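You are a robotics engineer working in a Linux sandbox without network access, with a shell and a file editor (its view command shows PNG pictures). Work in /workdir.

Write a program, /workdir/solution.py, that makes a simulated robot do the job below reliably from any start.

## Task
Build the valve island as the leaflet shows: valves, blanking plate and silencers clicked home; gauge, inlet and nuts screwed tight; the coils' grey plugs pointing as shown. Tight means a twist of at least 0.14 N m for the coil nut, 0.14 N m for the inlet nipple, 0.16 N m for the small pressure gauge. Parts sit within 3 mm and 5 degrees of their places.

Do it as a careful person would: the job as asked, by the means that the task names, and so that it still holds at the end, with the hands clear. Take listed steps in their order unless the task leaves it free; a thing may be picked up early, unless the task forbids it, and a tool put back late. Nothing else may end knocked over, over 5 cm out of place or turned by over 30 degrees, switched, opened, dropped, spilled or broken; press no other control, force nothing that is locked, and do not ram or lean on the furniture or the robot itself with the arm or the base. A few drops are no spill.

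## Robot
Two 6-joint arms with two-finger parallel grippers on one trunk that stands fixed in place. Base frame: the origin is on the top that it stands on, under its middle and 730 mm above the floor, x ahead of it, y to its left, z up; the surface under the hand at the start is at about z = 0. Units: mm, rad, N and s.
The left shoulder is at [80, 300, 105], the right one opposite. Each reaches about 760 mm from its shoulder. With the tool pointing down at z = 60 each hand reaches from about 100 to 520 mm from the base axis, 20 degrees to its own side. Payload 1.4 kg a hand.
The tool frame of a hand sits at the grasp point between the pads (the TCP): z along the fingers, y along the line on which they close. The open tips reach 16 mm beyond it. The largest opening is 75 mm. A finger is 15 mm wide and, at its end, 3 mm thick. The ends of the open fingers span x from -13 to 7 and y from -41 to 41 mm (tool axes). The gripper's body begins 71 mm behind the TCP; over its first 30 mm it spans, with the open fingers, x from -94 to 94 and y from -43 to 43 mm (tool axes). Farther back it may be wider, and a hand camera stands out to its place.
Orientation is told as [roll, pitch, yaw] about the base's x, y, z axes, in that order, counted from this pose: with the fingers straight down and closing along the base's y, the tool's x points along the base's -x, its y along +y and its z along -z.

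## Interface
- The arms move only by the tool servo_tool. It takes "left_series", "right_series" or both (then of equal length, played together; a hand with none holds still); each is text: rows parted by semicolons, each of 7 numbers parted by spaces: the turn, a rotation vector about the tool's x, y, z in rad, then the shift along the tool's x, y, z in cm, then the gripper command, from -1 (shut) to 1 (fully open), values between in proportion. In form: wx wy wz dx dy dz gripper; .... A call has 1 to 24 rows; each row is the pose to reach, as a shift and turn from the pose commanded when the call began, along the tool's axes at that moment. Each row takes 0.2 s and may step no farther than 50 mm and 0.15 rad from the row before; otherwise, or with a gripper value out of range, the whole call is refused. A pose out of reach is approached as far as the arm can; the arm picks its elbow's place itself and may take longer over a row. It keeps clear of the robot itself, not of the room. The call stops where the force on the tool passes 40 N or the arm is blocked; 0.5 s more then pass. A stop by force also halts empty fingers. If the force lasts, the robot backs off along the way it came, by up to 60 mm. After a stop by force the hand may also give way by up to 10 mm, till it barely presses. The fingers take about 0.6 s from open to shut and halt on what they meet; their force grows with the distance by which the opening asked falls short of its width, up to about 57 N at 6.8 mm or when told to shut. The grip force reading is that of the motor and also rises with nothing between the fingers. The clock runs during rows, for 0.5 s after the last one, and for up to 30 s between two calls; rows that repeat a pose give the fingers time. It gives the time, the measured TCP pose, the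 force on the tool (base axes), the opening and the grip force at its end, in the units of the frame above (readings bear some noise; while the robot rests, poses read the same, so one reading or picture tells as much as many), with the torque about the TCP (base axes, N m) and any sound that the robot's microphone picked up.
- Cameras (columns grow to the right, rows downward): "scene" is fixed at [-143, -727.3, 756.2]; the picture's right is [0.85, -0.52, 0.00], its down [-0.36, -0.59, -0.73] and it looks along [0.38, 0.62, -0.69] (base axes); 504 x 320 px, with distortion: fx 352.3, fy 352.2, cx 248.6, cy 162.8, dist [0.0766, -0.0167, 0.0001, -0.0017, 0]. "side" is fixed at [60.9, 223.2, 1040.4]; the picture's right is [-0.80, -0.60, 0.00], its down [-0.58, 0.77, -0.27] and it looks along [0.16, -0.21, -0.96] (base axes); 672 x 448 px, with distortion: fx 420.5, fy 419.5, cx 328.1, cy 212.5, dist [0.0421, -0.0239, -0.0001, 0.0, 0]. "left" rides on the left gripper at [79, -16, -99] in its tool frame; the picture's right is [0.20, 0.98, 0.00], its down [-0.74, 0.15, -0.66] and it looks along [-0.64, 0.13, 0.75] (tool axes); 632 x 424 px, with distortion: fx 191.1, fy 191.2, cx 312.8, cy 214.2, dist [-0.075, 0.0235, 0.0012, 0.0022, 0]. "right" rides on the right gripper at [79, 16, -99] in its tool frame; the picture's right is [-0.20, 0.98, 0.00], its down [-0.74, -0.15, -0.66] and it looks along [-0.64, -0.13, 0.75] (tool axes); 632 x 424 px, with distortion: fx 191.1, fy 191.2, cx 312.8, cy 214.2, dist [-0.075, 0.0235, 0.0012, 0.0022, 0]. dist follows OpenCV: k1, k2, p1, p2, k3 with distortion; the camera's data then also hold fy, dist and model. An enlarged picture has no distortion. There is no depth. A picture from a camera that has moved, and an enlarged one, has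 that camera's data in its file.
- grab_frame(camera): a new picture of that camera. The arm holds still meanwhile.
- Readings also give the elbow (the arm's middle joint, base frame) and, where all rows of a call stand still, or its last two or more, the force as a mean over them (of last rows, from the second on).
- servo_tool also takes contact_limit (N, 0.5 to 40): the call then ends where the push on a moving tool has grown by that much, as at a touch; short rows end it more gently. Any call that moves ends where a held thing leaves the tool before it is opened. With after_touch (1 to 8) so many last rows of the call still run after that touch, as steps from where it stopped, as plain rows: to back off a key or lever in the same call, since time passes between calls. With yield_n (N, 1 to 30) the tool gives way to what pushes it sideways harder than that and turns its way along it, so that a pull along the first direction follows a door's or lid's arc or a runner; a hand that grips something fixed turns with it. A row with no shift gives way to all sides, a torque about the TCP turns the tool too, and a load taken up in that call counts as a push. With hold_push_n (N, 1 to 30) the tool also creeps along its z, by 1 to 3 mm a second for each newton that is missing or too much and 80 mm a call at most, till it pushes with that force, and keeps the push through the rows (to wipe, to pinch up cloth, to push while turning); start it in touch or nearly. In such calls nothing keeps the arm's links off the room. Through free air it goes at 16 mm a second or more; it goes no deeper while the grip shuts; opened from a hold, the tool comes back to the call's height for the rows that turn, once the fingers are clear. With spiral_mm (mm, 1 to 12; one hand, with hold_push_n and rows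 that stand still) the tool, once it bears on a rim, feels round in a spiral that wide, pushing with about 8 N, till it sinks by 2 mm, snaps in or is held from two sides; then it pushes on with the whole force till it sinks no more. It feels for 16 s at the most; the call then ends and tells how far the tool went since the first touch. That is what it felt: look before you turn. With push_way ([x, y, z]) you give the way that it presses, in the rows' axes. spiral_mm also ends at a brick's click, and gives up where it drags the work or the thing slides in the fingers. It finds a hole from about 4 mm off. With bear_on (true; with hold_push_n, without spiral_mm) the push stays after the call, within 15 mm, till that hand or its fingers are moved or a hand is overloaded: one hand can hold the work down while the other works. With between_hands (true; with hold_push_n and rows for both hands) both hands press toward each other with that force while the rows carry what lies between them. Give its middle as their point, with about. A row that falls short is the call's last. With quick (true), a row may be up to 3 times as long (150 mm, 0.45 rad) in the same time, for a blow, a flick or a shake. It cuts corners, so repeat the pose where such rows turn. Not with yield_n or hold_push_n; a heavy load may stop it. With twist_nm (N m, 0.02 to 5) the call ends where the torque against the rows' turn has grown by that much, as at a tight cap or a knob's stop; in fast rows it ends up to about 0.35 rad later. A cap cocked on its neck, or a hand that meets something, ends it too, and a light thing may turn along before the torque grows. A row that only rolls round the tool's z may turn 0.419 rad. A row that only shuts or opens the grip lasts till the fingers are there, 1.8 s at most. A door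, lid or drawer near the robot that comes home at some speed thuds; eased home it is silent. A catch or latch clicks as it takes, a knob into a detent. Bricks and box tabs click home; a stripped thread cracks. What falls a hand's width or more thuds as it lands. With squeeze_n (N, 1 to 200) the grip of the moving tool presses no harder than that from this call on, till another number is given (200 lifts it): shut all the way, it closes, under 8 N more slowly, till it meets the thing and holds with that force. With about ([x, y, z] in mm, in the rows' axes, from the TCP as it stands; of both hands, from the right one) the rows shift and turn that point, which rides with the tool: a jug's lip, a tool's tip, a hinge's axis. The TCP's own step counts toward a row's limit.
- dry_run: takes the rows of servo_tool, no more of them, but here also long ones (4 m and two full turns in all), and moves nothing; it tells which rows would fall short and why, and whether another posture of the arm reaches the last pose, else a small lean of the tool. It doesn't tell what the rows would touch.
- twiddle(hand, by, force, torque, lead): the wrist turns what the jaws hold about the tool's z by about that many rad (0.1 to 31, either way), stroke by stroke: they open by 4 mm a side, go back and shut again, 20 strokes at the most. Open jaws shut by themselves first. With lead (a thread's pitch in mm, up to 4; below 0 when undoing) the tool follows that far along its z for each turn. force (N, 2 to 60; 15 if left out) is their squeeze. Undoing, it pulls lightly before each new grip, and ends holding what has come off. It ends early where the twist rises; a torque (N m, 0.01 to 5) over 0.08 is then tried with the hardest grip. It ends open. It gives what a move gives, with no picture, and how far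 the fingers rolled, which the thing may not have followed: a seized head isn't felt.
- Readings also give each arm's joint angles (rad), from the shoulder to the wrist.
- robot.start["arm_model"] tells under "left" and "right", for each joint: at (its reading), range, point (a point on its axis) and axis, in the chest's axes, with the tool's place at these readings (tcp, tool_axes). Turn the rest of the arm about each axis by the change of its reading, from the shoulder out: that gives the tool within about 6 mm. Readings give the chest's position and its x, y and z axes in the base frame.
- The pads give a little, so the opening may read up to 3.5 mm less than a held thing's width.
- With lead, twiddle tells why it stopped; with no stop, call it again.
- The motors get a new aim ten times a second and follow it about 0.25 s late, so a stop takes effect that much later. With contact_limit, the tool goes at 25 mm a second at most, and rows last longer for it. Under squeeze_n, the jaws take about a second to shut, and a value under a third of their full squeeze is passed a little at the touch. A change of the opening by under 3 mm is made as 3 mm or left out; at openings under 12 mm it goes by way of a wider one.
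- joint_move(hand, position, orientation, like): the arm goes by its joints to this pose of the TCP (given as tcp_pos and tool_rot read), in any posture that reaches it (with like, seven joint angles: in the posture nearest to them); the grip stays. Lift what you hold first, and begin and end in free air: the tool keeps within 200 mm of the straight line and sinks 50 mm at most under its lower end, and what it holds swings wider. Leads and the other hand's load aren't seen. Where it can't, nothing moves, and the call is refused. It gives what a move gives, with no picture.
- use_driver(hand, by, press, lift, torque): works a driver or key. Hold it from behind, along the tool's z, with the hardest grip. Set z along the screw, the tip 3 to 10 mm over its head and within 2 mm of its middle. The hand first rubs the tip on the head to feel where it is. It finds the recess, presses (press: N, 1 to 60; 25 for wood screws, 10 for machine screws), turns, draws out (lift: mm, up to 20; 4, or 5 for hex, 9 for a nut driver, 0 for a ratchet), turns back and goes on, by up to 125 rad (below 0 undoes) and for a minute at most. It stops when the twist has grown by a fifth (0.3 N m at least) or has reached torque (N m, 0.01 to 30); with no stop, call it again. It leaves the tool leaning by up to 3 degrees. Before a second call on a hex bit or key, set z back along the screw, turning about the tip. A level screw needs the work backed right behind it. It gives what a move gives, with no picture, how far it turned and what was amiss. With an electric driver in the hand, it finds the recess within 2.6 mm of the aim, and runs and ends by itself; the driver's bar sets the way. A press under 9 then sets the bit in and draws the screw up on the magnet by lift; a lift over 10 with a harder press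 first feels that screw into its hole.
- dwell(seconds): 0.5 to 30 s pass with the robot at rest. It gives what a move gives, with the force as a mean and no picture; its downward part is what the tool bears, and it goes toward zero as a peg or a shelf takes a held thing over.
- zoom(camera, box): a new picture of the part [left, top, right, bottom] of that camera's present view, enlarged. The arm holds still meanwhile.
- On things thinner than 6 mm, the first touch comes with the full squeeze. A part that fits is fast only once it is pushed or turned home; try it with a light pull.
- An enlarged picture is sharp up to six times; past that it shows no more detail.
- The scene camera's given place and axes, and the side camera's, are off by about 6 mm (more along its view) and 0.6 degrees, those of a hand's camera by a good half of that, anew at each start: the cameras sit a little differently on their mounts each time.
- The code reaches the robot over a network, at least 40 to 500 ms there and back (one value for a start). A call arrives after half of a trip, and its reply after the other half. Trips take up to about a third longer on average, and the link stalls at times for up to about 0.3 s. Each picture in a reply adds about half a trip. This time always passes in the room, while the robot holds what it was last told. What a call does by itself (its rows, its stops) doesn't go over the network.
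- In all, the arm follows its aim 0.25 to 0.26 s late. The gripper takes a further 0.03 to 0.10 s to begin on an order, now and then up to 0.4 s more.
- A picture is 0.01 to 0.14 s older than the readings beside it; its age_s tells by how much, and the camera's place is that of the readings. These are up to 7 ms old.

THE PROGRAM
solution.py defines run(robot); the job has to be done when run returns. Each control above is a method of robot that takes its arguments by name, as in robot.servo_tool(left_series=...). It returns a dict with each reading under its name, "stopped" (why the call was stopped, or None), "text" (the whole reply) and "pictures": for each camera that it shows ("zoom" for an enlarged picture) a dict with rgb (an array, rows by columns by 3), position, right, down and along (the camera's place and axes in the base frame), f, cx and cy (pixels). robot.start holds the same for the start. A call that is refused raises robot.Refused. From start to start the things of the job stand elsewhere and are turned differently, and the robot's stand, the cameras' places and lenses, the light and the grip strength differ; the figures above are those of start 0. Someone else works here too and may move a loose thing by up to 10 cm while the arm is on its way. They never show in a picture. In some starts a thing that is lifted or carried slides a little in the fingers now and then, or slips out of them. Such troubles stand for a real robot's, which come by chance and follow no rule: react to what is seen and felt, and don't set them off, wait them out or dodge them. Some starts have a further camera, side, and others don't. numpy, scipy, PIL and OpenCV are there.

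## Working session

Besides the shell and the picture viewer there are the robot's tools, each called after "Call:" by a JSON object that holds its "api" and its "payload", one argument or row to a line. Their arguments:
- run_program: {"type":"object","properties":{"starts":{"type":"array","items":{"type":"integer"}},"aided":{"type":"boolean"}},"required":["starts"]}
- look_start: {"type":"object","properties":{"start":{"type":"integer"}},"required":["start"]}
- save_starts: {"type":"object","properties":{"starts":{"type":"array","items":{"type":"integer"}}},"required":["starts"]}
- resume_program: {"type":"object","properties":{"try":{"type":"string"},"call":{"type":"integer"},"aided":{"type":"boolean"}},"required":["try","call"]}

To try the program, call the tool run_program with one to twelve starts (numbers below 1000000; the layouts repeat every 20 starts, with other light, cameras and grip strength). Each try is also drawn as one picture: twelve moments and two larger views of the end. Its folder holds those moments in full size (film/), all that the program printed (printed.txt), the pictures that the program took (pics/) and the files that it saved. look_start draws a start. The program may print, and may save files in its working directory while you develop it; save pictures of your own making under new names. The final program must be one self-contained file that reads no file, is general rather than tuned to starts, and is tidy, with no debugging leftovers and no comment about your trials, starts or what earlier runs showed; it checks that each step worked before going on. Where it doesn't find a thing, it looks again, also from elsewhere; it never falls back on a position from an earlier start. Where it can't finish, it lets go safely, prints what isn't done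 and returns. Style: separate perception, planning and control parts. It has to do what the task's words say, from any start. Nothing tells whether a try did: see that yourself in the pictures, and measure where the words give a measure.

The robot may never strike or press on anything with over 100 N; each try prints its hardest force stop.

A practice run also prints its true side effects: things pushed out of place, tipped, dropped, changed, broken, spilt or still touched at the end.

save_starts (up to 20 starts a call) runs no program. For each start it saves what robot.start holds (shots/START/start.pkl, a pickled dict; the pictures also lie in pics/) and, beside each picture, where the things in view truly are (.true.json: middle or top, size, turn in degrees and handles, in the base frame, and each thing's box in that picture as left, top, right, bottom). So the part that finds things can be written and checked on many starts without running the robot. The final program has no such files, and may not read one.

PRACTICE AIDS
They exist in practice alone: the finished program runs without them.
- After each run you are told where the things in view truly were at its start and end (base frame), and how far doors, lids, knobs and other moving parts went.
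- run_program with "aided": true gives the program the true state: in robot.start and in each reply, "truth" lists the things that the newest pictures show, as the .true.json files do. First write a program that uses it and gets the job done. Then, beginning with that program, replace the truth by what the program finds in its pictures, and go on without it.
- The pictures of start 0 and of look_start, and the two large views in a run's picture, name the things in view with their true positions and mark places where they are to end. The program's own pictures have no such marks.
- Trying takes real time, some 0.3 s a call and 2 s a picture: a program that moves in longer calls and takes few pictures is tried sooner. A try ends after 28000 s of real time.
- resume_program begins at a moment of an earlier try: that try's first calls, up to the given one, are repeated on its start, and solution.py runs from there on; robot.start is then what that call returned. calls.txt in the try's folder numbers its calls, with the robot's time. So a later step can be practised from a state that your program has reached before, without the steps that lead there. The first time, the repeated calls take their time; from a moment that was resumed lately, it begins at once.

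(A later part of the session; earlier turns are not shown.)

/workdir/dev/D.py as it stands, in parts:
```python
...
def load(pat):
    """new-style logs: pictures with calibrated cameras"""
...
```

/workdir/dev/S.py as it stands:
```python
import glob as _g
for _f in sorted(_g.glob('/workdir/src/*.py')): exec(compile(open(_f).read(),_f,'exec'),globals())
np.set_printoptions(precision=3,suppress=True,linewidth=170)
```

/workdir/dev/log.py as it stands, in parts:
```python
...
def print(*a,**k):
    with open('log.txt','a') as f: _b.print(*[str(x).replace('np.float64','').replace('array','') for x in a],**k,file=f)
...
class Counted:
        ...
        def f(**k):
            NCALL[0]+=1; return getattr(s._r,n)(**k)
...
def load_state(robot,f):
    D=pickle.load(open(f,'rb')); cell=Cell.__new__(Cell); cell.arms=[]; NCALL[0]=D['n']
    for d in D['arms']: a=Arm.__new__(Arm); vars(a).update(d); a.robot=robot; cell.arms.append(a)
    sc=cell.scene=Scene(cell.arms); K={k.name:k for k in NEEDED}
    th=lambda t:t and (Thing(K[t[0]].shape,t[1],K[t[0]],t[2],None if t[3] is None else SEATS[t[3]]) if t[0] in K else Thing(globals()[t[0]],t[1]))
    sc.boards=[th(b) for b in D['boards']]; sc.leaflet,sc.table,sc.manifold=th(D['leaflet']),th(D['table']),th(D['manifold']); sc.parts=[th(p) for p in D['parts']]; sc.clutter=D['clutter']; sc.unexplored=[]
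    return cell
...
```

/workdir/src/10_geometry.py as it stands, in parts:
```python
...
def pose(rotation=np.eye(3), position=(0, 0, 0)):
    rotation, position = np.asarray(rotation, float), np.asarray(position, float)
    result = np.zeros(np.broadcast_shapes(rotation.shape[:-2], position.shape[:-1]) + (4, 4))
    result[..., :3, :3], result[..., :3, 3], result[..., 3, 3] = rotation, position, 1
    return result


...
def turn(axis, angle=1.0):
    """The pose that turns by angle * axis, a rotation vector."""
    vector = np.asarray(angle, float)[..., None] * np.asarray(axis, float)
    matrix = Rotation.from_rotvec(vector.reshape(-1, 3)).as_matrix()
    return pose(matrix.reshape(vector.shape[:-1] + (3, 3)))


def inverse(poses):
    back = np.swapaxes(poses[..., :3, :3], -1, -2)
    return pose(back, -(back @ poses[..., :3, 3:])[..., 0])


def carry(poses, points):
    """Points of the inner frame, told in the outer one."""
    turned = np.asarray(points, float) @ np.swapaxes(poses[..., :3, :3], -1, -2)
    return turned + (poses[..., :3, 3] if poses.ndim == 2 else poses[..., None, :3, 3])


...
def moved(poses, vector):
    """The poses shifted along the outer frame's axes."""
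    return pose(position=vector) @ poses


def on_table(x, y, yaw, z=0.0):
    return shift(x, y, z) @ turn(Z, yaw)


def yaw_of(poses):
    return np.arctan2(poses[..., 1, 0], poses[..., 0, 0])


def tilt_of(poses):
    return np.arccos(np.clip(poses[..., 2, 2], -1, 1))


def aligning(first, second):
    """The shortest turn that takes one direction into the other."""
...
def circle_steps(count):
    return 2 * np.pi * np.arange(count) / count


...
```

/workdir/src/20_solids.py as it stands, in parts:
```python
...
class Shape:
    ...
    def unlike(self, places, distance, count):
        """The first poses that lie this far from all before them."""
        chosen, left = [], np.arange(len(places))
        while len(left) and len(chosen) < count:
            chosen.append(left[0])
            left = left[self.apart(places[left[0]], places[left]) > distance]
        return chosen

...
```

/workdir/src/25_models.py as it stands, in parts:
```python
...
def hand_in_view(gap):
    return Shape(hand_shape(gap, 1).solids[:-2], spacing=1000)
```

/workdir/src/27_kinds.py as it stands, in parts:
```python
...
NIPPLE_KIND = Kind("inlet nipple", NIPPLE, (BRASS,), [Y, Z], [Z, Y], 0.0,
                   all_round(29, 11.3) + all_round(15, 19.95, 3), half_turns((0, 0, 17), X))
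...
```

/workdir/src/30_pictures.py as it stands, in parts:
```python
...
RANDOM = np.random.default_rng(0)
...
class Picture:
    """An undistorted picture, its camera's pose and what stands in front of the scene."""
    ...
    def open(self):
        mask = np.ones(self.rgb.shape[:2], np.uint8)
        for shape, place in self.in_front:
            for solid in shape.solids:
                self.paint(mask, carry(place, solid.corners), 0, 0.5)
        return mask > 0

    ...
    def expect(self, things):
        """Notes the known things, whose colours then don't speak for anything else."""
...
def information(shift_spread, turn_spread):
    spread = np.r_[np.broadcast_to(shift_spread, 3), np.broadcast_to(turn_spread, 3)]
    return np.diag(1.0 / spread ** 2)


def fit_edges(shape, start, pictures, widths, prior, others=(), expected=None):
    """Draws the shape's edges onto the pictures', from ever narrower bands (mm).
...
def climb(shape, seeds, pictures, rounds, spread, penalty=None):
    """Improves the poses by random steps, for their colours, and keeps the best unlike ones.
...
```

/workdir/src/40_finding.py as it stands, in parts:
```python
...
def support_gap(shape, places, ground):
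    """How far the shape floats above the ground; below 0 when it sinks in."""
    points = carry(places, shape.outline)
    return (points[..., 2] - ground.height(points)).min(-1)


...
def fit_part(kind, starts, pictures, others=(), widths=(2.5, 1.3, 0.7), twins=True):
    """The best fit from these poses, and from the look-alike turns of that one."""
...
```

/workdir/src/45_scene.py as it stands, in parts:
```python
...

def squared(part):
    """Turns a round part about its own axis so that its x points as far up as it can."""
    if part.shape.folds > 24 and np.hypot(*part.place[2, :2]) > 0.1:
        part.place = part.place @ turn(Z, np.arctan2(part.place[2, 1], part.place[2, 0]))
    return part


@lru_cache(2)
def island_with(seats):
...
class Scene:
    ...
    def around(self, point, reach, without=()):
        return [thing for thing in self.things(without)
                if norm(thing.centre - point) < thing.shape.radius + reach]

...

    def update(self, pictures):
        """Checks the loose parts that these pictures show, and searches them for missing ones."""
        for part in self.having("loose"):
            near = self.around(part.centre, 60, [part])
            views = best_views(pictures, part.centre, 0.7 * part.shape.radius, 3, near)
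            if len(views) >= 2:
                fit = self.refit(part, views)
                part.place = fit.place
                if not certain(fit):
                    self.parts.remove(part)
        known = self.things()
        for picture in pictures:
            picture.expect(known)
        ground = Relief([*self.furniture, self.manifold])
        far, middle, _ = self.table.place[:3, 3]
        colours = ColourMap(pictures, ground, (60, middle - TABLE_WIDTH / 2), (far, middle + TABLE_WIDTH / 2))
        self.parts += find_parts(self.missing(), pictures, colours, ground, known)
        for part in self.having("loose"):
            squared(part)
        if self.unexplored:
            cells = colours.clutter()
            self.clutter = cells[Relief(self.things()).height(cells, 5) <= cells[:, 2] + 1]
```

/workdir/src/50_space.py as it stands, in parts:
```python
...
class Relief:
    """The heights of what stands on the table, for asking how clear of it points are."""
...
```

```bash
cd /workdir && cat src/65_handling.py src/67_fitting.py dev/log.py dev/x.py dev/e8.py build.py
```

```text
# ======================================================================================
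# Control: sliding the manifold; picking parts up and setting them down
# ======================================================================================

SLIDING_FORCE, SLIDING_TORQUE, SLIDING_LIFT = 5.0, 350.0, 8.0


class Handler:
    def __init__(self, cell):
        self.cell, self.scene = cell, cell.scene

    def find_manifold_again(self, arm):
        """Looks at the bare manifold from above."""
        manifold, relief = self.scene.manifold, self.cell.relief(arm)
        postures, _ = viewpoints(arm, manifold.centre, 230, relief, (0.3, 0.6))
        for posture in postures[np.argsort(norm(postures - arm.aim))[[0, len(postures) // 4, -1]]]:
            self.cell.go(arm, posture, relief)
            picture = arm.shoot(manifold.centre, 130)
            fit = find_manifold(picture, manifold.place)
            fit = fit if fit.share > 0.65 else find_manifold(picture)
            if fit.share > 0.65:
                manifold.place = levelled(fit.place)
                return
        raise Setback("the manifold is not in sight")

    def slide_manifold(self, arm, grasp, path):
        manifold, relief = self.scene.manifold, self.cell.relief(arm)
        arm.set_opening(OPEN)
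        self.cell.go(arm, hover_over(arm, manifold.place @ grasp, relief, LIFT, 10), relief)
        fit = self.scene.fit_island(arm.shoot(manifold.centre, 80))
        if fit.share > 0.6 and MANIFOLD.apart(fit.place, manifold.place) < 10:
            tools = fit.place @ inverse(path[0]) @ path @ grasp
            arm.glide(moved(tools[0], 0.8 * LIFT * Z))
            arm.glide(tools[0])
            arm.set_opening(0, squeeze_n=200)
            if arm.gap > 60:
                self.drag(arm, tools)
            manifold.place = levelled(arm.tool @ inverse(grasp))
            arm.relax()
            arm.set_opening(OPEN)
            arm.glide(moved(arm.tool, LIFT * Z))
        self.find_manifold_again(arm)

    @staticmethod
    def drag(arm, tools):
        """Goes through the poses in a few stages, each led against the table's friction."""
        effort = 1.0
        for stage in np.array_split(tools[1:], 3) + [tools[-1:]]:
            way = stage[-1][:3, 3] - arm.tool[:3, 3]
            angle = yaw_of(stage[-1] @ inverse(arm.tool))
            size = max(np.hypot(norm(way), 75 * angle), 3)
            lead = arm.lead_for(arm.joints_for(stage[-1]), effort * SLIDING_FORCE * way / size + SLIDING_LIFT * Z,
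                                effort * SLIDING_TORQUE * 75 * angle / size * Z)
            if arm.trace(stage, 8.0, lead)["stopped"]:
                return
            short = (stage[-1][:3, 3] - arm.tool[:3, 3]) @ way + 75 ** 2 * angle * yaw_of(stage[-1] @ inverse(arm.tool))
            effort = np.clip(effort + short / size / 20, 0.3, 2.5)

    def approach(self, move):
        """Opens the hand over the part and looks whether it is still as planned."""
        arm, part = move.arm, move.part
        relief = self.cell.relief(arm)
        arm.set_opening(opening_for(move.width, move.play))
        self.cell.go(arm, hover_over(arm, part.place @ move.grasp, relief, LIFT, 10), relief)
        fit = self.scene.refit(part, [arm.shoot(part.centre, 1.3 * part.shape.radius + 12)], twins=True)
        if not certain(fit):
            raise Lost(part)
        change, part.place = part.shape.apart(part.place, fit.place), fit.place
        if change > 7:
            squared(part)
            raise Setback(f"the {part.kind.name} lies otherwise than thought")

    def pick(self, move):
        arm, part = move.arm, move.part
        self.approach(move)
        tool = part.place @ move.grasp
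        arm.glide(moved(tool, min(LIFT, arm.tool[2, 3] - tool[2, 3] - 3) * Z))
        arm.glide(tool)
        move.grasp = inverse(part.place) @ arm.tool
        move.grasp = move.grasp @ shift(0, (inverse(move.grasp) @ inverse(part.place) @ tool)[1, 3], 0)
        arm.set_opening(0, squeeze_n=200)
        if not -4 < arm.gap - move.width < 3.5:
            arm.set_opening(opening_for(max(move.width, arm.gap), move.play))
            arm.glide(moved(arm.tool, LIFT * Z))
            raise Lost(part)
        part.state = "held"
        arm.glide(moved(tool, LIFT * Z))

    def load_of(self, move):
        return carry(inverse(move.grasp), move.part.shape.outline)

    def carry_over(self, move, least):
        """Takes the held part to over its goal."""
        arm, relief, load = move.arm, self.cell.relief(move.arm), self.load_of(move)
        self.cell.go(arm, hover_over(arm, move.goal @ move.grasp, relief, least, 8, load), relief, load)

    def see_held(self, move, picture):
        """Measures how the part sits in the hand."""
        arm, part = move.arm, move.part
        part.place = arm.tool @ inverse(move.grasp)
        fit = fit_held(part, arm.tool, picture, self.scene.around(part.centre, 100))
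        if fit.share > 0.45:
            part.place, move.grasp = fit.place, inverse(fit.place) @ arm.tool
        return fit

    def set_down(self, move):
        arm, part = move.arm, move.part
        self.carry_over(move, 15)
        self.see_held(move, arm.shoot(carry(arm.tool @ inverse(move.grasp), part.shape.centre), 1.3 * part.shape.radius + 5))
        tool = move.goal @ move.grasp
        arm.glide(moved(tool, 10 * Z))
        arm.glide(moved(tool, -2.5 * Z), 5.0)
        self.release(move)
        part.place, part.state = move.rest, "loose"
        squared(part)

    def release(self, move, rise=LIFT):
        arm = move.arm
        arm.relax()
        arm.set_opening(opening_for(move.width, move.play))
        arm.glide(moved(arm.tool, rise * Z))
# ======================================================================================
# Control: fitting a held part to its seat
# ======================================================================================

RUN_UP = 18.0                                            # the stroke begins this far over the mouth
RUN_IN = np.array([10, 10, 10, 12, 12, 12]) * 1e-3       # and this much farther back in each joint


class Fitter:
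    """Takes one held part home."""

    def __init__(self, handler, move):
        self.handler, self.cell, self.scene = handler, handler.cell, handler.scene
        self.move, self.arm, self.part, self.seat = move, move.arm, move.part, move.seat
        self.way = inverse(self.frame) @ move.goal

    @property
    def frame(self):
        return self.scene.manifold.place @ self.seat.centred

    @property
    def standing(self):
        """The part's pose in its seat's frame, with look-alike turns taken out."""
        return inverse(self.frame) @ self.arm.tool @ inverse(self.move.grasp) @ inverse(self.way)

    def tool_for(self, height, aside=(0, 0)):
        return self.frame @ shift(*aside, height) @ self.way @ self.move.grasp

    def sight(self):
        """Measures part and manifold in one picture; returns the part's shift from its seat."""
        seat, scene = self.seat, self.scene
        picture = self.arm.shoot(carry(self.frame, [0, 0, seat.travel + 10]), 50)
        self.handler.see_held(self.move, picture)
        fit = scene.fit_island(picture)
        if fit.share < 0.5:
            raise Setback("the manifold is not where it was")
        scene.move_manifold(fit.place)
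        return self.standing[:3, 3]

    def stroke(self, aside):
        """Comes down onto the seat with every joint under way, so that the stroke repeats."""
        arm, travel = self.arm, self.seat.travel
        heights = np.r_[np.linspace(travel + RUN_UP, travel + 1.5, 12), travel - np.arange(1, 9)]
        path = arm.joints_for(np.array([self.tool_for(height, aside) for height in heights]))
        reached = joint_margin(path) > 0
        if not reached[9:].all():
            raise Setback("the seat is out of reach")
        path[:9][~reached[:9]] = path[reached.argmax()]
        path += np.sign(path[0] - path[11]) * RUN_IN * np.clip(1 - np.arange(len(path)) / 11, 0, 1)[:, None]
        if self.standing[2, 3] < travel + 5:
            arm.glide(moved(arm.tool, 0.6 * RUN_UP * Z))
        arm.glide(arm.tool_at(path[0]))
        arm.trace(arm.tool_at(path[1:]), 4.0)

    def enter(self):
        """Strokes, each corrected by where the last one landed, till the part is in the mouth."""
        aside = np.zeros(2)
        self.handler.carry_over(self.move, self.seat.travel + 12)
        self.sight()
        for _ in range(8):
            before = self.scene.manifold.place.copy()
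            self.stroke(aside)
            *off, height = self.sight()
            if height < self.seat.travel - 1.3 and norm(off) < 2.0:
                return
            self.scene.move_manifold(before)
            aside -= 0.9 * np.array(off)
        raise Setback(f"the {self.part.kind.name} doesn't enter")

    def push(self, force):
        arm = self.arm
        tool = self.tool_for(self.standing[2, 3] - 1)
        point = carry(self.frame, [0, 0, 20])
        goal = arm.joints_for(tool)
        arm.swing(goal + arm.lead_for(goal, -force * self.frame[:3, 2], point=point), pace=6.0, hold=2)
import pickle, time, os, sys
sys.path.insert(0,'/workdir/tools')
import builtins as _b
T0=time.time(); NCALL=[0]; LOG=[]
def print(*a,**k):
    with open('log.txt','a') as f: _b.print(*[str(x).replace('np.float64','').replace('array','') for x in a],**k,file=f)
np.set_printoptions(precision=2,suppress=True,linewidth=190)
class Counted:
    def __init__(s,r): s._r=r; s.start=r.start; s.Refused=r.Refused
    def __getattr__(s,n):
        def f(**k):
            NCALL[0]+=1; return getattr(s._r,n)(**k)
        return f
_shoot=Arm.shoot
def shoot(self,*a,**k):
    P=_shoot(self,*a,**k); P.n=NCALL[0]
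    d=dict(P.data); d['rgb']=cv2.imencode('.jpg',P.rgb[...,::-1],[1,95])[1]
    LOG.append(dict(n=P.n,by=sys._getframe(1).f_code.co_name,hand=self.hand,pic=d,joints=P.joints,gap=self.gap,camera=P.camera,gains=self.gains,mount=self.mount)); return P
Arm.shoot=shoot
def dump(name='pics.pkl'): pickle.dump(LOG,open(name,'wb'))
def kname(t): return t.kind.name if t.kind else {id(MANIFOLD):'MANIFOLD',id(VALVE_BOARD):'VALVE_BOARD',id(FITTINGS_BOARD):'FITTINGS_BOARD',id(LEAFLET):'LEAFLET',id(TABLE_TOP):'TABLE_TOP'}[id(t.shape)]
def save_state(cell,name):
    sc=cell.scene; th=lambda t:t and (kname(t),t.place,t.state,SEATS.index(t.seat) if t.seat else None)
    pickle.dump(dict(n=NCALL[0],arms=[{k:v for k,v in vars(a).items() if k not in('robot',)} for a in cell.arms],boards=[th(b) for b in sc.boards],leaflet=th(sc.leaflet),table=th(sc.table),manifold=th(sc.manifold),parts=[th(p) for p in sc.parts],clutter=sc.clutter),open(name+'.st','wb'))
    print('[state',name,'call',NCALL[0],'t',round(time.time()-T0),']')
def load_state(robot,f):
    D=pickle.load(open(f,'rb')); cell=Cell.__new__(Cell); cell.arms=[]; NCALL[0]=D['n']
    for d in D['arms']: a=Arm.__new__(Arm); vars(a).update(d); a.robot=robot; cell.arms.append(a)
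    sc=cell.scene=Scene(cell.arms); K={k.name:k for k in NEEDED}
    th=lambda t:t and (Thing(K[t[0]].shape,t[1],K[t[0]],t[2],None if t[3] is None else SEATS[t[3]]) if t[0] in K else Thing(globals()[t[0]],t[1]))
    sc.boards=[th(b) for b in D['boards']]; sc.leaflet,sc.table,sc.manifold=th(D['leaflet']),th(D['table']),th(D['manifold']); sc.parts=[th(p) for p in D['parts']]; sc.clutter=D['clutter']; sc.unexplored=[]
    return cell
def start_no(): return int(os.getcwd().split('start')[-1].split('_')[0])
def mid(p): return carry(p.place,(p.shape.corners.min(0)+p.shape.corners.max(0))/2)
def check_found(sc):
    from truth import truth
    used=set(); E=[]
    for t in truth(start_no()%20):
        if max(t['size'])>100: continue
        c=[p for p in sc.parts if p.kind.name.split()[-1] in t['name'].split()[-1] and norm(mid(p)-t['centre'])<14]
        if not c: print('   MISS',t['name'],t['centre'],t['tilt']); continue
        p=c[0]; used.add(id(p)); dt=np.degrees(tilt_of(p.place))-t['tilt']; E.append(mid(p)-t['centre'])
        if p.kind is NUT_KIND: dt=min(abs(dt),abs(180-np.degrees(tilt_of(p.place))-t['tilt']))
        if abs(dt)>8: print('   TILT',t['name'],t['centre'],t['tilt'],round(dt))
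    for p in sc.parts:
        if id(p) not in used: print('   FALSE',p.kind.name,mid(p))
    print('   found',len(sc.parts),'err',np.mean(E,0),np.abs(E-np.mean(E,0)).max(0))
def show(tag,P,things):
    im=np.ascontiguousarray(P.rgb[...,::-1])
    for n,(sh,place) in enumerate(things):
        C=inverse(P.camera)@place; Q=carry(C,sh.points[sh.visible_edges(inverse(C)[:3,3])]); Q=Q[Q[:,2]>10]
        for u,v in P.pixels(Q):
            if abs(u)<5000 and abs(v)<5000: cv2.circle(im,(int(round(u*16)),int(round(v*16))),12,((255,0,255),(0,255,255),(255,255,0))[min(n,2)],-1,cv2.LINE_AA,4)
    os.makedirs('s',exist_ok=True); cv2.imwrite('s/%04d_%s.jpg'%(P.n,tag),im)
def said(r):
    import re
    return ' | '.join(l for l in r['text'].split('\n') if not re.match(r'(time_s|left_|right_|chest)',l))[:300]
def plan_for(cell,seat):
    sc=cell.scene; ms=[]
    for part in [p for p in sc.having('loose') if p.kind is seat.kind]:
        pl=Planner(sc,part,seat,{a:cell.relief(a,[part]) for a in cell.arms}); m=pl.plan(cell.arms,5.0) or pl.plan(cell.arms,3.0)
        if m: ms.append(m)
    m=min(ms,key=lambda m:m.cost); print('plan',seat.kind.name,m.arm.hand,bool(m.seat),round(m.cost,1),m.width,np.degrees([np.pi-tilt_of(m.part.place@m.grasp),np.pi-tilt_of(m.goal@m.grasp)])); return m
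_refit=Scene.refit
def refit(self,part,pictures,twins=False):
    f=_refit(self,part,pictures,twins)
    if len(pictures)==1: show('refit',pictures[0],[(part.shape,f.place)]); print('  refit',round(f.share,2),round(f.colour,2),carry(f.place,part.shape.centre)-part.centre,round(float(part.shape.apart(part.place,f.place)),1))
    return f
Scene.refit=refit
_see=Handler.see_held
def see_held(self,move,P):
    g=move.grasp.copy(); f=_see(self,move,P); d=as_step(inverse(move.grasp)@g); show('held',P,[(move.part.shape,f.place)])
    print('  held',round(f.share,2),round(f.colour,2),carry(inverse(move.grasp),move.part.shape.centre)-carry(inverse(g),move.part.shape.centre),np.degrees(d[3:]),'gap',move.arm.gap); return f
Handler.see_held=see_held
def bring(cell,H,seat):
    for k in range(4):
        m=plan_for(cell,seat); H.pick(m)
        if m.seat: return m
        H.set_down(m)
def sight(H,m,span=50,tag=''):
    """returns part pose in the seat frame"""
    sc=H.scene; arm=m.arm; seat=m.seat
    P=arm.shoot(carry(sc.manifold.place,np.array(seat.at)+[0,0,seat.travel+10]),span); H.see_held(m,P); f=sc.fit_island(P); d=between(sc.manifold.place,f.place); sc.move_manifold(f.place)
    show('sight',P,[(m.part.shape,m.part.place),(island_with(tuple(p.seat for p in sc.having('fitted'))),f.place)])
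    rel=inverse(f.place@seat.centred)@m.part.place; print(' sight',tag,round(f.share,2),'man moved',d[:3],'part at',rel[:3,3],'lean',np.degrees(rel[:2,2])); return rel
def target(H,m,z,off=(0,0)):
    A=H.scene.manifold.place@m.seat.centred; now=inverse(A)@m.arm.tool@inverse(m.grasp)
    way=aligning(now[:3,2],Z)@pose(now[:3,:3]) if m.seat.way=='screw' or m.part.shape.folds>24 else m.seat.turns[np.argmin([norm(between(w,pose(now[:3,:3]))) for w in m.seat.turns])]
    return A@shift(*off,z)@way@m.grasp
def where(H,m):
    rel=inverse(H.scene.manifold.place@m.seat.centred)@m.arm.tool@inverse(m.grasp); return rel[:3,3],np.degrees(rel[:2,2])
def roll_range(arm,tool,relief,gap):
    r=np.arange(-42,43)*.1; J=arm.joints_for(tool@turn(Z,r)); ok=joint_margin(J)>.03; e,b=room_for(arm,J[ok],gap,relief); ok[ok]=(e>1)&(b>3)
    ok[1:]&=~(np.abs(np.diff(J[:,5]))>1); ok[42]=True; bad=np.flatnonzero(~ok); lo=bad[bad<42]; hi=bad[bad>42]
    return r[lo[-1]+1] if len(lo) else r[0], r[hi[0]-1] if len(hi) else r[-1]
def heard(arm):
    import re
    t=' | '.join(l for l in arm.reply['text'].split('\n') if not re.match(r'(time_s|left_|right_|chest|(left|right) joints allow)',l)); return t[:200]
_sight=Fitter.sight
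def fsight(self):
    b=self.scene.manifold.place.copy(); w=self.standing[:3,3]; r=_sight(self); print(' sight',r,'lean',np.degrees(self.standing[:2,2]),'| reckoned',w,'force',self.arm.force); return r
Fitter.sight=fsight
_fi=Scene.fit_island
def fi(self,P):
    f=_fi(self,P); show('sight',P,[*self.having('held'),(island_with(tuple(p.seat for p in self.having('fitted'))),f.place)]); return f
Scene.fit_island=fi
def see_held(self,move,P):
    g=move.grasp.copy(); f=_see(self,move,P); d=carry(inverse(move.grasp),move.part.shape.centre)-carry(inverse(g),move.part.shape.centre); a=np.degrees(between(g,move.grasp)[3:])
    if f.share<.7 or norm(d)>.6 or norm(a)>1: print('  held',round(f.share,2),d,a)
    return f
Handler.see_held=see_held
def screw(F,squeezes):
    arm,m=F.arm,F.move; R=F.cell.relief(arm); z=F.standing[2,3]; A=F.frame; total=0
    hz=(inverse(A)@F.tool_for(0))[2,3]; t=F.tool_for(z); sq=list(squeezes); arm.set_opening(0,squeeze_n=sq.pop(0))
    for k in range(24):
        lo,hi=roll_range(arm,t,R,m.width+8); hi=min(hi,2.6); ax=A@turn(Z,-np.linspace(0,hi,30)[1:])@inverse(A); T=ax@t
        if hi>.2:
            arm.trace(T,20.,np.array([arm.lead_for(j,-2*Z) for j in arm.joints_for(T)]),hold=2); total+=hi; lag=(arm.aim-arm.joints)[5]*1000
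            print('stroke %.1f %.1f lag %.0f'%(hi,total,lag),arm.reply[arm.hand+'_moment'][2],arm.reply[arm.hand+'_grip_force'],arm.gap,heard(arm))
            if lag>24 or k%4==3: z=F.sight()[2]; A=F.frame
            if 'crack' in arm.reply['text']: break
            if lag>24:
                if not sq: break
                s=sq.pop(0)
            else: s=None
        else: s=None
        arm.relax(); arm.set_opening(m.width+8); z-=hi/6.28
        t=A@on_table(0,0,yaw_of(inverse(A)@arm.tool@TOOL_DOWN),hz+max(z,0))@TOOL_DOWN; lo,hi=roll_range(arm,t,R,m.width+8); lo=max(lo,hi-2.6,-2.6) if not s else max(lo,-.8)
        arm.trace(t@turn(Z,np.linspace(0,lo,30)[1:]),20.); t=t@turn(Z,lo); arm.set_opening(0,**({'squeeze_n':s} if s else {}))
        m.grasp=inverse(A@shift(0,0,z)@F.way)@arm.tool
def finish(cell,H,F):
    m=F.move; m.part.place=F.frame@F.way; H.release(m); m.part.state='fitted'; m.part.seat=m.seat; m.arm.set_opening(m.arm.opening,squeeze_n=200)
def run(robot):
    robot=Counted(robot); cell=load_state(robot,f'/workdir/runs/017_start30/b.st'); sc=cell.scene; H=Handler(cell)
    try:
      for i,seat in enumerate(SEATS):
        m=bring(cell,H,seat); F=Fitter(H,m); F.enter(); arm=m.arm
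        if seat.way=='screw': screw(F,[8,15,30,57] if i<2 else [15,30,57])
        else:
            for f in((6,12,18,24,30) if seat.way=='click' else (0,0,0,3)):
                if seat.way=='slide' and not f: arm.glide(F.tool_for(max(F.standing[2,3]-14,-2)),5.)
                else: F.push(f)
                print('push',f,heard(arm)); F.sight()
                if 'click' in arm.reply['text']: break
        finish(cell,H,F); save_state(cell,'s%d'%i)
    finally: dump()
import glob,sys,dis,builtins
def text(extra=()):
    return '\n\n'.join(open(f).read().rstrip('\n')+'\n' for f in sorted(glob.glob('/workdir/src/*.py'))+list(extra))
def check(src):
    code=compile(src,'solution.py','exec'); G={}; exec(code,G)
    def walk(c):
        for i in dis.get_instructions(c):
            if i.opname=='LOAD_GLOBAL' and i.argval not in G and not hasattr(builtins,i.argval): print('UNDEFINED',i.argval,'in',c.co_name)
        for k in c.co_consts:
            if hasattr(k,'co_code'): walk(k)
    walk(code)
if __name__=='__main__':
    src=text(sys.argv[1:]); open('/workdir/solution.py','w').write(src); check(src)
```

```bash
cd /workdir && ls runs/018_start30 runs/018_start30/s && tail -30 runs/018_start30/log.txt && cat tools/sheet.py tools/truth.py dev/pt.py dev/both.sh dev/e5.py dev/e7.py
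```

```text
runs/018_start30:
calls.txt
film
film.png
log.txt
pics
pics.pkl
printed.txt
s
s0.st
solution.py

runs/018_start30/s:
0156_refit.jpg
0163_sight.jpg
0166_sight.jpg
0184_sight.jpg
0205_sight.jpg
0216_sight.jpg
0222_sight.jpg
0228_sight.jpg
0234_sight.jpg
0242_refit.jpg
0256_refit.jpg
stroke 2.6 2.6 lag 10 0.06 9.3 39.5 
stroke 2.6 5.2 lag 6 0.07 6.5 39.5 
stroke 2.6 7.8 lag 6 0.06 6.1 39.5 
stroke 2.6 10.4 lag 6 0.05 6.9 39.1 
  held 0.88 [ 1.55  0.53 -1.53] [-0.01  0.18 -0.01]
 sight [ 0.43 -0.33  3.4 ] lean [-0.02 -0.02] | reckoned [0.27 1.44 2.34] force [ 0.   1.  -0.1]
stroke 2.6 13.0 lag 6 0.01 8.0 39.5 
stroke 2.6 15.6 lag 12 0.01 5.1 39.5 
stroke 2.6 18.2 lag 1 0.04 6.9 39.1 
stroke 2.6 20.8 lag 5 0.05 8.0 39.5 
  held 0.88 [ 1.17  0.07 -1.67] [-0.46 -0.39  0.01]
 sight [ 0.44 -0.38  1.89] lean [-0.16  0.11] | reckoned [-0.36  0.09  0.24] force [2.8 0.  1.9]
stroke 2.6 23.4 lag 4 0.03 5.3 39.1 
stroke 2.6 26.0 lag 32 0.2 7.8 39.5 
  held 0.88 [-1.44 -0.32 -2.23] [-0.76 -0.52  0.01]
 sight [ 0.57 -0.51  1.27] lean [-0.3   0.26] | reckoned [-0.39 -0.96 -0.65] force [2.4 1.6 0.6]
stroke 0.8 26.8 lag 46 0.45 15.5 39.5 
  held 0.9 [-1.42 -0.24 -0.48] [-0.88 -0.4  -0.  ]
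 sight [ 0.52 -0.33  1.11] lean [-0.16  0.23] | reckoned [ 0.39 -1.14  0.56] force [2.5 1.6 1.5]
stroke 0.8 27.6 lag 84 0.76 26.8 38.8 
  held 0.9 [-1.94  0.29 -0.72] [-0.85 -0.88  0.03]
 sight [ 0.56 -0.31  1.08] lean [-0.28  0.2 ] | reckoned [ 1.76 -1.23  0.43] force [0.7 1.  2. ]
stroke 0.9 28.5 lag 111 1.22 57.8 38.4 
  held 0.89 [-0.8  -0.04 -0.31] [-1.46 -1.83  0.02]
 sight [ 0.56 -0.37  1.05] lean [-0.22  0.34] | reckoned [ 0.52 -0.81  0.83] force [2.7 2.3 3.2]
[state s0 call 238 t 110 ]
plan inlet nipple right False 9.2 11.3 [52.38 37.5 ]
  refit 0.89 0.79 [ 0.5  -1.68 -2.9 ] 3.4
plan inlet nipple right True 2.8 11.3 [0.  0.3]
  refit 0.68 0.84 [-0.08  1.78 -4.93] 5.9
import sys, cv2, numpy as np
def sheet(files, out, cols=3, scale=1.0, crop=None, labels=None):
    ims=[]
    for i,f in enumerate(files):
        im=cv2.imread(f) if isinstance(f,str) else f
        if im is None: im=np.zeros((50,50,3),np.uint8)
        if crop: im=im[crop[1]:crop[3],crop[0]:crop[2]]
        im=cv2.resize(im,None,fx=scale,fy=scale,interpolation=cv2.INTER_CUBIC if scale>1 else cv2.INTER_AREA)
        lab=labels[i] if labels else (f[-30:] if isinstance(f,str) else str(i))
        im=im.copy()
        cv2.putText(im,lab,(3,14),cv2.FONT_HERSHEY_SIMPLEX,0.45,(0,255,255),1)
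        ims.append(im)
    h=max(i.shape[0] for i in ims); w=max(i.shape[1] for i in ims)
    rows=(len(ims)+cols-1)//cols
    S=np.zeros((rows*h,cols*w,3),np.uint8)
    for k,im in enumerate(ims):
        S[k//cols*h:k//cols*h+im.shape[0],k%cols*w:k%cols*w+im.shape[1]]=im
    cv2.imwrite(out,S)
if __name__=='__main__':
    sheet(sys.argv[4:],sys.argv[1],int(sys.argv[2]),float(sys.argv[3]))
import json,glob
def truth(s):
    T={}
    for f in glob.glob(f'/workdir/shots/{s}/pics/*.true.json'):
        for t in json.load(open(f))['things']:
            T[(t['name'],tuple(t['centre']))]=t
    return [T[k] for k in sorted(T)]
"""offline planner test on saved states"""
import sys; sys.path[:0]=['dev']
from D import *
import types
exec(open('dev/log.py').read().replace("def print(","def _print("))
for f in sys.argv[1:]:
    f=sorted(glob.glob(f'runs/*_start{f}/a.st'))[-1]; cell=load_state(None,f); sc=cell.scene; t0=time.time(); out=[]
    for k in range(3):
        pl=plan_slide(sc,{a:cell.relief(a,[sc.manifold]) for a in cell.arms})
        if not pl: break
        sc.manifold.place=pl[2][-1]; out.append(pl[0].hand[0])
    print(f[5:-5],out,sc.manifold.place[:2,3].round(),round(np.degrees(yaw_of(sc.manifold.place))),berth_costs(sc.manifold.place[None],sc,cell.arms),round(time.time()-t0,1)); out=[]
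    for seat in SEATS:
        o=seat.kind.name.split()[-1][:4]+':'
        for k in range(4):
            ms=[]
            for part in [p for p in sc.having('loose') if p.kind is seat.kind]:
                pl=Planner(sc,part,seat,{a:cell.relief(a,[part]) for a in cell.arms}); m=pl.plan(cell.arms,5.0) or pl.plan(cell.arms,3.0)
                if m: ms.append(m)
                if m and m.seat: break
            if not ms: o+='NONE'; part.place=sc.manifold.place@seat.centred; part.state='fitted'; part.seat=seat; break
            m=min(ms,key=lambda m:m.cost); o+=' %s%.0f(%d/%d)'%(m.arm.hand[0].upper() if m.seat else m.arm.hand[0],m.cost,np.degrees(np.pi-tilt_of(m.part.place@m.grasp)),np.degrees(np.pi-tilt_of(m.goal@m.grasp))); m.part.place=m.rest; squared(m.part)
            if m.seat: m.part.state='fitted'; m.part.seat=seat; break
        else: o+='FAIL'; m.part.place=sc.manifold.place@seat.centred; m.part.state='fitted'; m.part.seat=seat
        out.append(o)
    print('   ',' '.join(out),round(time.time()-t0))
export OMP_NUM_THREADS=1 OPENBLAS_NUM_THREADS=1
(python $1 $2 > /tmp/o1 2>&1 & python $1 $3 > /tmp/o2 2>&1; wait); cat /tmp/o1 /tmp/o2 | sed 's/array//g; s/np.float..//g'
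def run(robot):
    robot=Counted(robot); cell=Cell(robot)
    try:
        cell.explore(); check_found(cell.scene); save_state(cell,'a')
    finally: dump()
def run(robot):
    robot=Counted(robot); cell=load_state(robot,f'/workdir/runs/014_start{start_no()}/a.st'); sc=cell.scene; H=Handler(cell)
    try:
        for k in range(3):
            pl=plan_slide(sc,{a:cell.relief(a,[sc.manifold]) for a in cell.arms})
            if not pl: break
            H.slide_manifold(*pl); print('slid',as_step(pl[2][-1]),as_step(sc.manifold.place))
        save_state(cell,'b')
        seat=SEATS[0]; m=bring(cell,H,seat); arm=m.arm; H.carry_over(m,seat.travel+10); sight(H,m)
        arm.glide(target(H,m,seat.travel+4)); print(where(H,m)); sight(H,m)
        arm.glide(target(H,m,0),4.0); print('down',where(H,m),arm.force,heard(arm)); sight(H,m)
        R=cell.relief(arm); arm.set_opening(0,squeeze_n=15)
        for k in range(12):
            z=where(H,m)[0][2]; t=target(H,m,z); lo,hi=roll_range(arm,t,R,m.width+8); hi=min(hi,2.5)
            if hi>.3:
                T=t@turn(Z,np.linspace(0,hi,30)[1:]); arm.trace(T,20.,np.array([arm.lead_for(j,-3*Z) for j in arm.joints_for(T)]))
                print('stroke',round(hi,1),where(H,m),'lag',(arm.aim-arm.joints)*1000,arm.reply[arm.hand+'_moment'],arm.gap,heard(arm))
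                if k%2==0: sight(H,m)
            arm.relax(); arm.set_opening(m.width+8); t=target(H,m,where(H,m)[0][2]); lo,hi=roll_range(arm,t,R,m.width+8); lo=max(lo,hi-2.5,-2.5)
            arm.trace(t@turn(Z,np.linspace(0,lo,30)[1:]),20.); arm.set_opening(0)
    finally: dump()
```

```bash
cd /workdir && python tools/sheet.py /tmp/a.png 3 0.8 runs/018_start30/s/0242_refit.jpg runs/018_start30/s/0256_refit.jpg runs/018_start30/s/0234_sight.jpg; tail -12 runs/018_start30/calls.txt | cut -c1-200
```

```text
250 469.8 s servo_tool
251 471.1 s servo_tool
252 472.3 s servo_tool
253 474.1 s servo_tool
254 475.3 s servo_tool
255 478.7 s servo_tool
256 478.8 s zoom
257 480.4 s servo_tool
258 482.2 s servo_tool
259 483.7 s servo_tool
260 484.9 s servo_tool
261 486.6 s servo_tool
```

View /tmp/a.png

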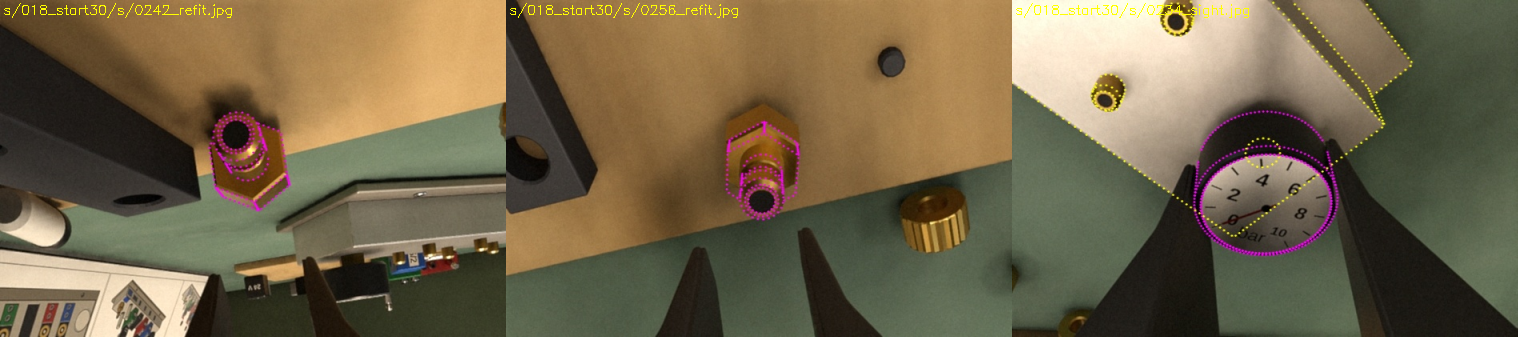

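```bash
cd /workdir && cat dev/D.py | head -80 && python - <<'E'
import re
p='src/45_scene.py'; s=open(p).read()
old=s[s.index("def squared(part):"):s.index("@lru_cache(2)")]
new='''def levelled_part(kind, place):
    """The pose with the nearest way of resting taken exactly, if it is close to one."""
    ups = carry(turn(Z, circle_steps(min(kind.shape.folds, 360))), [*kind.ups, -Z]).reshape(-1, 3) @ place[:3, :3].T
    up, centre = ups[ups[:, 2].argmax()], pose(position=carry(place, kind.shape.centre))
    return centre @ aligning(up, Z) @ inverse(centre) @ place if up[2] > np.cos(0.08) else place


def squared(kind, place):
    """Turns a round part about its own axis so that its x points as far up as it can."""
    lies = kind.shape.folds > 24 and np.hypot(*place[2, :2]) > 0.1
    return place @ turn(Z, np.arctan2(place[2, 1], place[2, 0]) * lies)


'''
s=s.replace(old,new)
old=s[s.index("    def refit(self"):s.index("    def update(self")]
new='''    def lay(self, part, place):
        """Notes that a part lies loose at about this pose."""
        place = squared(part.kind, levelled_part(part.kind, place))
        gap = support_gap(part.shape, place, Relief([*self.furniture, self.manifold]))
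        part.place, part.state = moved(place, -gap * (-8 < gap < 3.5) * Z), "loose"

    def refit(self, part, pictures, twins=False):
        """Fits a part that rests near its known pose."""
        near = self.around(part.centre, 80, [part])
        for picture in pictures:
            picture.expect(near)
        starts = [fit_edges(part.shape, moved(part.place, 3 * way), pictures, (2.5, 1.3),
                            information(4, 0.015), near).place for way in (0 * X, X, -X, Y, -Y)]
        starts = np.array([part.place, *starts])
        fit = fit_part(part.kind, starts[part.shape.unlike(starts, 0.7, 6)], pictures, near, (1.5, 0.8, 0.4), twins)
        if fit.share < 0.8:
            spread = np.repeat([3.0, 0.1], 3)
            starts, _ = climb(part.shape, part.place[None], pictures, [(6, 200, 1), (3, 40, 0.5)], spread)
            other = fit_part(part.kind, starts, pictures, near, (2.5, 1.5, 0.8, 0.4), twins)
            fit = max(fit, other, key=lambda fit: fit.score)
        return fit

'''
s=s.replace(old,new)
s=s.replace("""            squared(part)
        if self.unexplored""","""            self.lay(part, part.place)
        if self.unexplored""")
open(p,'w').write(s)
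E
cat > dev/t5.py <<'E'
import sys; sys.path[:0]=['dev']
from D import *
exec(open('dev/log.py').read().replace("def print(","def _print("))
cell=load_state(None,'runs/018_start30/s0.st'); sc=cell.scene
L=pickle.load(open('runs/018_start30/pics.pkl','rb'))
def pic(l):
    d=dict(l['pic']); d['rgb']=np.ascontiguousarray(cv2.imdecode(d['rgb'],1)[...,::-1]); P=Picture(d,l['camera'],l['gains']); P.n=l['n']; P.in_front=[(hand_in_view(round(l['gap'],1)),inverse(l['mount']))]; return P
P=pic([l for l in L if l['n']==256][0]); part=[p for p in sc.parts if p.kind is NIPPLE_KIND][0]
for k in range(8):
    part.place=on_table(304+RANDOM.normal()*2,-231+RANDOM.normal()*2,k*.13,8.8); t=time.time(); f=sc.refit(part,[P],True); print(round(f.share,2),round(f.colour,2),f.place[:3,3],np.degrees([tilt_of(f.place),yaw_of(f.place)]),round(time.time()-t,2))
E
python dev/t5.py
```

```text
"""dev helpers"""
import sys,pickle,glob,time; sys.path[:0]=['/workdir/tools','/workdir/dev']
from S import *
import S as SRC
from sheet import sheet
from truth import truth
FOOT={'left':np.array([60,300,0.]),'right':np.array([60,-300,0.])}
def read_pose(r,h): return pose(Rotation.from_euler('xyz',r[h+'_tool_rot']).as_matrix(),r[h+'_tcp_pos'])@TOOL_DOWN
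def cam_of(p):
    u,_,vt=np.linalg.svd(np.array([p['right'],p['down'],p['along']],float).T); return pose(u@vt,p['position'])
def load_old(pat):
    out=[]
    for f in sorted(glob.glob(pat)):
        D=pickle.load(open(f,'rb')); L=D['log']
        for l in L:
            l['run']=f; l['start']=D['start']
            if l['pic']['rgb'].ndim<3: l['pic']['rgb']=cv2.imdecode(l['pic']['rgb'],1)
        for h in('left','right'):
            ls=[l for l in L if l['hand']==h]
            if not ls: continue
            g=white_balance([D['start']['pictures'][h]['rgb']]+[l['pic']['rgb'] for l in ls[:12]])
            for l in ls:
                l['P']=P=Picture(l['pic'],cam_of(l['pic']),g); l['T']=read_pose(l['r'],h); l['q']=backward(FOOT[h],l['T'])
                gap=l['r'][h+'_finger_gap']; P.in_front=[(Shape(finger_solids(gap),spacing=20),inverse(P.camera)@l['T'])]
        out+=L
    return out
def draw(P,things,k=1,im=None,cols=((255,0,255),(0,255,255),(255,255,0),(0,0,255))):
    if im is None: im=cv2.resize(np.ascontiguousarray(P.rgb[...,::-1]),None,fx=k,fy=k,interpolation=cv2.INTER_CUBIC)
    for n,(sh,place) in enumerate(things):
        C=inverse(P.camera)@place; i=sh.visible_edges(inverse(C)[:3,3]); Q=carry(C,sh.points[i]); Q=Q[Q[:,2]>10]
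        for u,v in (P.pixels(Q)+.5)*k-.5:
            if abs(u)<5000 and abs(v)<5000: cv2.circle(im,(int(round(u*16)),int(round(v*16))),10,cols[n%len(cols)],-1,cv2.LINE_AA,4)
    return im
def around(P,point,im,half,k=1,out=300):
    C=carry(inverse(P.camera),point); u,v=(P.pixels(C)+.5)*k-.5; r=half*P.focal/max(C[2],20)*k
    M=np.array([[out/2/r,0,out/2-u*out/2/r],[0,out/2/r,out/2-v*out/2/r]]); return cv2.warpAffine(im,M,(out,out),flags=cv2.INTER_CUBIC)
def bundle(make,par,views,widths=(.5,.3,.2,.15,.15),fixed=(),prior=None,verbose=True,free=True):
    """views: [picture, place, others]"""
    par=dict(par); names=[k for k in par if k not in fixed]; prior=information(20,.3) if prior is None else prior
    for w in widths:
        sh=make(par,None); dP=[]
        for k in names:
            q=dict(par); q[k]+=0.001; s2=make(q,sh.counts); dP.append((s2.points-sh.points)/0.001)
        dP=np.array(dP); n=len(names); terms=[EdgeMatch(sh,v[1],v[0],w,v[2]) for v in views]
        for t in terms:
            if t.length: t.rates=np.c_[t.rates,np.einsum('knj,nj->nk',dP[:,t.shown],t.pull)]
        d=[np.zeros(6) for v in views]; x=np.zeros(n)
        for _ in range(5):
            Hs=np.eye(n)/2**2; bs=-x/2**2; keep=[]; scs=[]
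            for t,di in zip(terms,d):
                if not t.length: keep.append(None); continue
                H,b,m=t.equations(np.r_[di,x]); scs.append(m/t.length)
                A=np.linalg.inv(H[:6,:6]+prior); b[:6]-=prior@di; Hs+=H[6:,6:]-H[6:,:6]@A@H[:6,6:]; bs+=b[6:]-H[6:,:6]@A@b[:6]; keep.append((A,H[:6,6:],b[:6]))
            dx=np.linalg.solve(Hs,bs); x+=dx
            for di,kp in zip(d,keep):
                if kp: di+=kp[0]@(kp[2]-kp[1]@dx)
        if free:
            for v,di in zip(views,d): v[1]=v[1]@as_pose(di)
        for k,xi in zip(names,x): par[k]+=xi
    if verbose: print(round(np.mean(scs),3),{k:round(float(par[k]),2) for k in names})
    return par
def load(pat):
    """new-style logs: pictures with calibrated cameras"""
    out=[]
    for f in sorted(glob.glob(pat)):
        D=pickle.load(open(f,'rb')); res=[l for l in D['log'] if l['tag']=='result'][-1]; L=[l for l in D['log'] if 'pic' in l]
        s=int(f.split('start')[1].split('/')[0])
        for l in L: l['pic']['rgb']=cv2.imdecode(l['pic']['rgb'],1)
        for i,h in enumerate(('left','right')):
            ls=[l for l in L if l['hand']==h]; g=white_balance([l['pic']['rgb'] for l in ls[:14]])
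            for l in ls:
                l.update(run=f,s=s,res=res,i=i); l['q']=backward(FOOT[h],read_pose(l['r'],h)); l['T']=forward(FOOT[h],l['q']+res['errors'][i])
                l['P']=P=Picture(l['pic'],l['T']@res['mounts'][i],g); P.in_front=[(Shape(finger_solids(l['r'][h+'_finger_gap']),spacing=50),inverse(res['mounts'][i]))]
        out+=L
    return out
0.83 1.0 [ 304.03 -229.1     7.66] [ 0.33 17.66] 0.25
0.83 1.0 [ 304.05 -229.17    7.93] [ 0.19 17.88] 0.08
0.83 1.0 [ 304.07 -229.14    7.91] [ 0.15 17.96] 0.09
0.83 1.0 [ 304.02 -229.14    7.83] [ 0.27 18.04] 0.09
0.83 1.0 [ 304.05 -229.12    7.88] [ 0.17 17.98] 0.1
0.83 0.99 [ 304.01 -229.16    7.9 ] [ 0.27 18.33] 0.08
0.7 0.96 [ 304.83 -228.72    6.85] [ 0.88 35.73] 0.14
0.68 0.94 [ 304.23 -228.59    6.45] [ 0.52 57.64] 0.15
```

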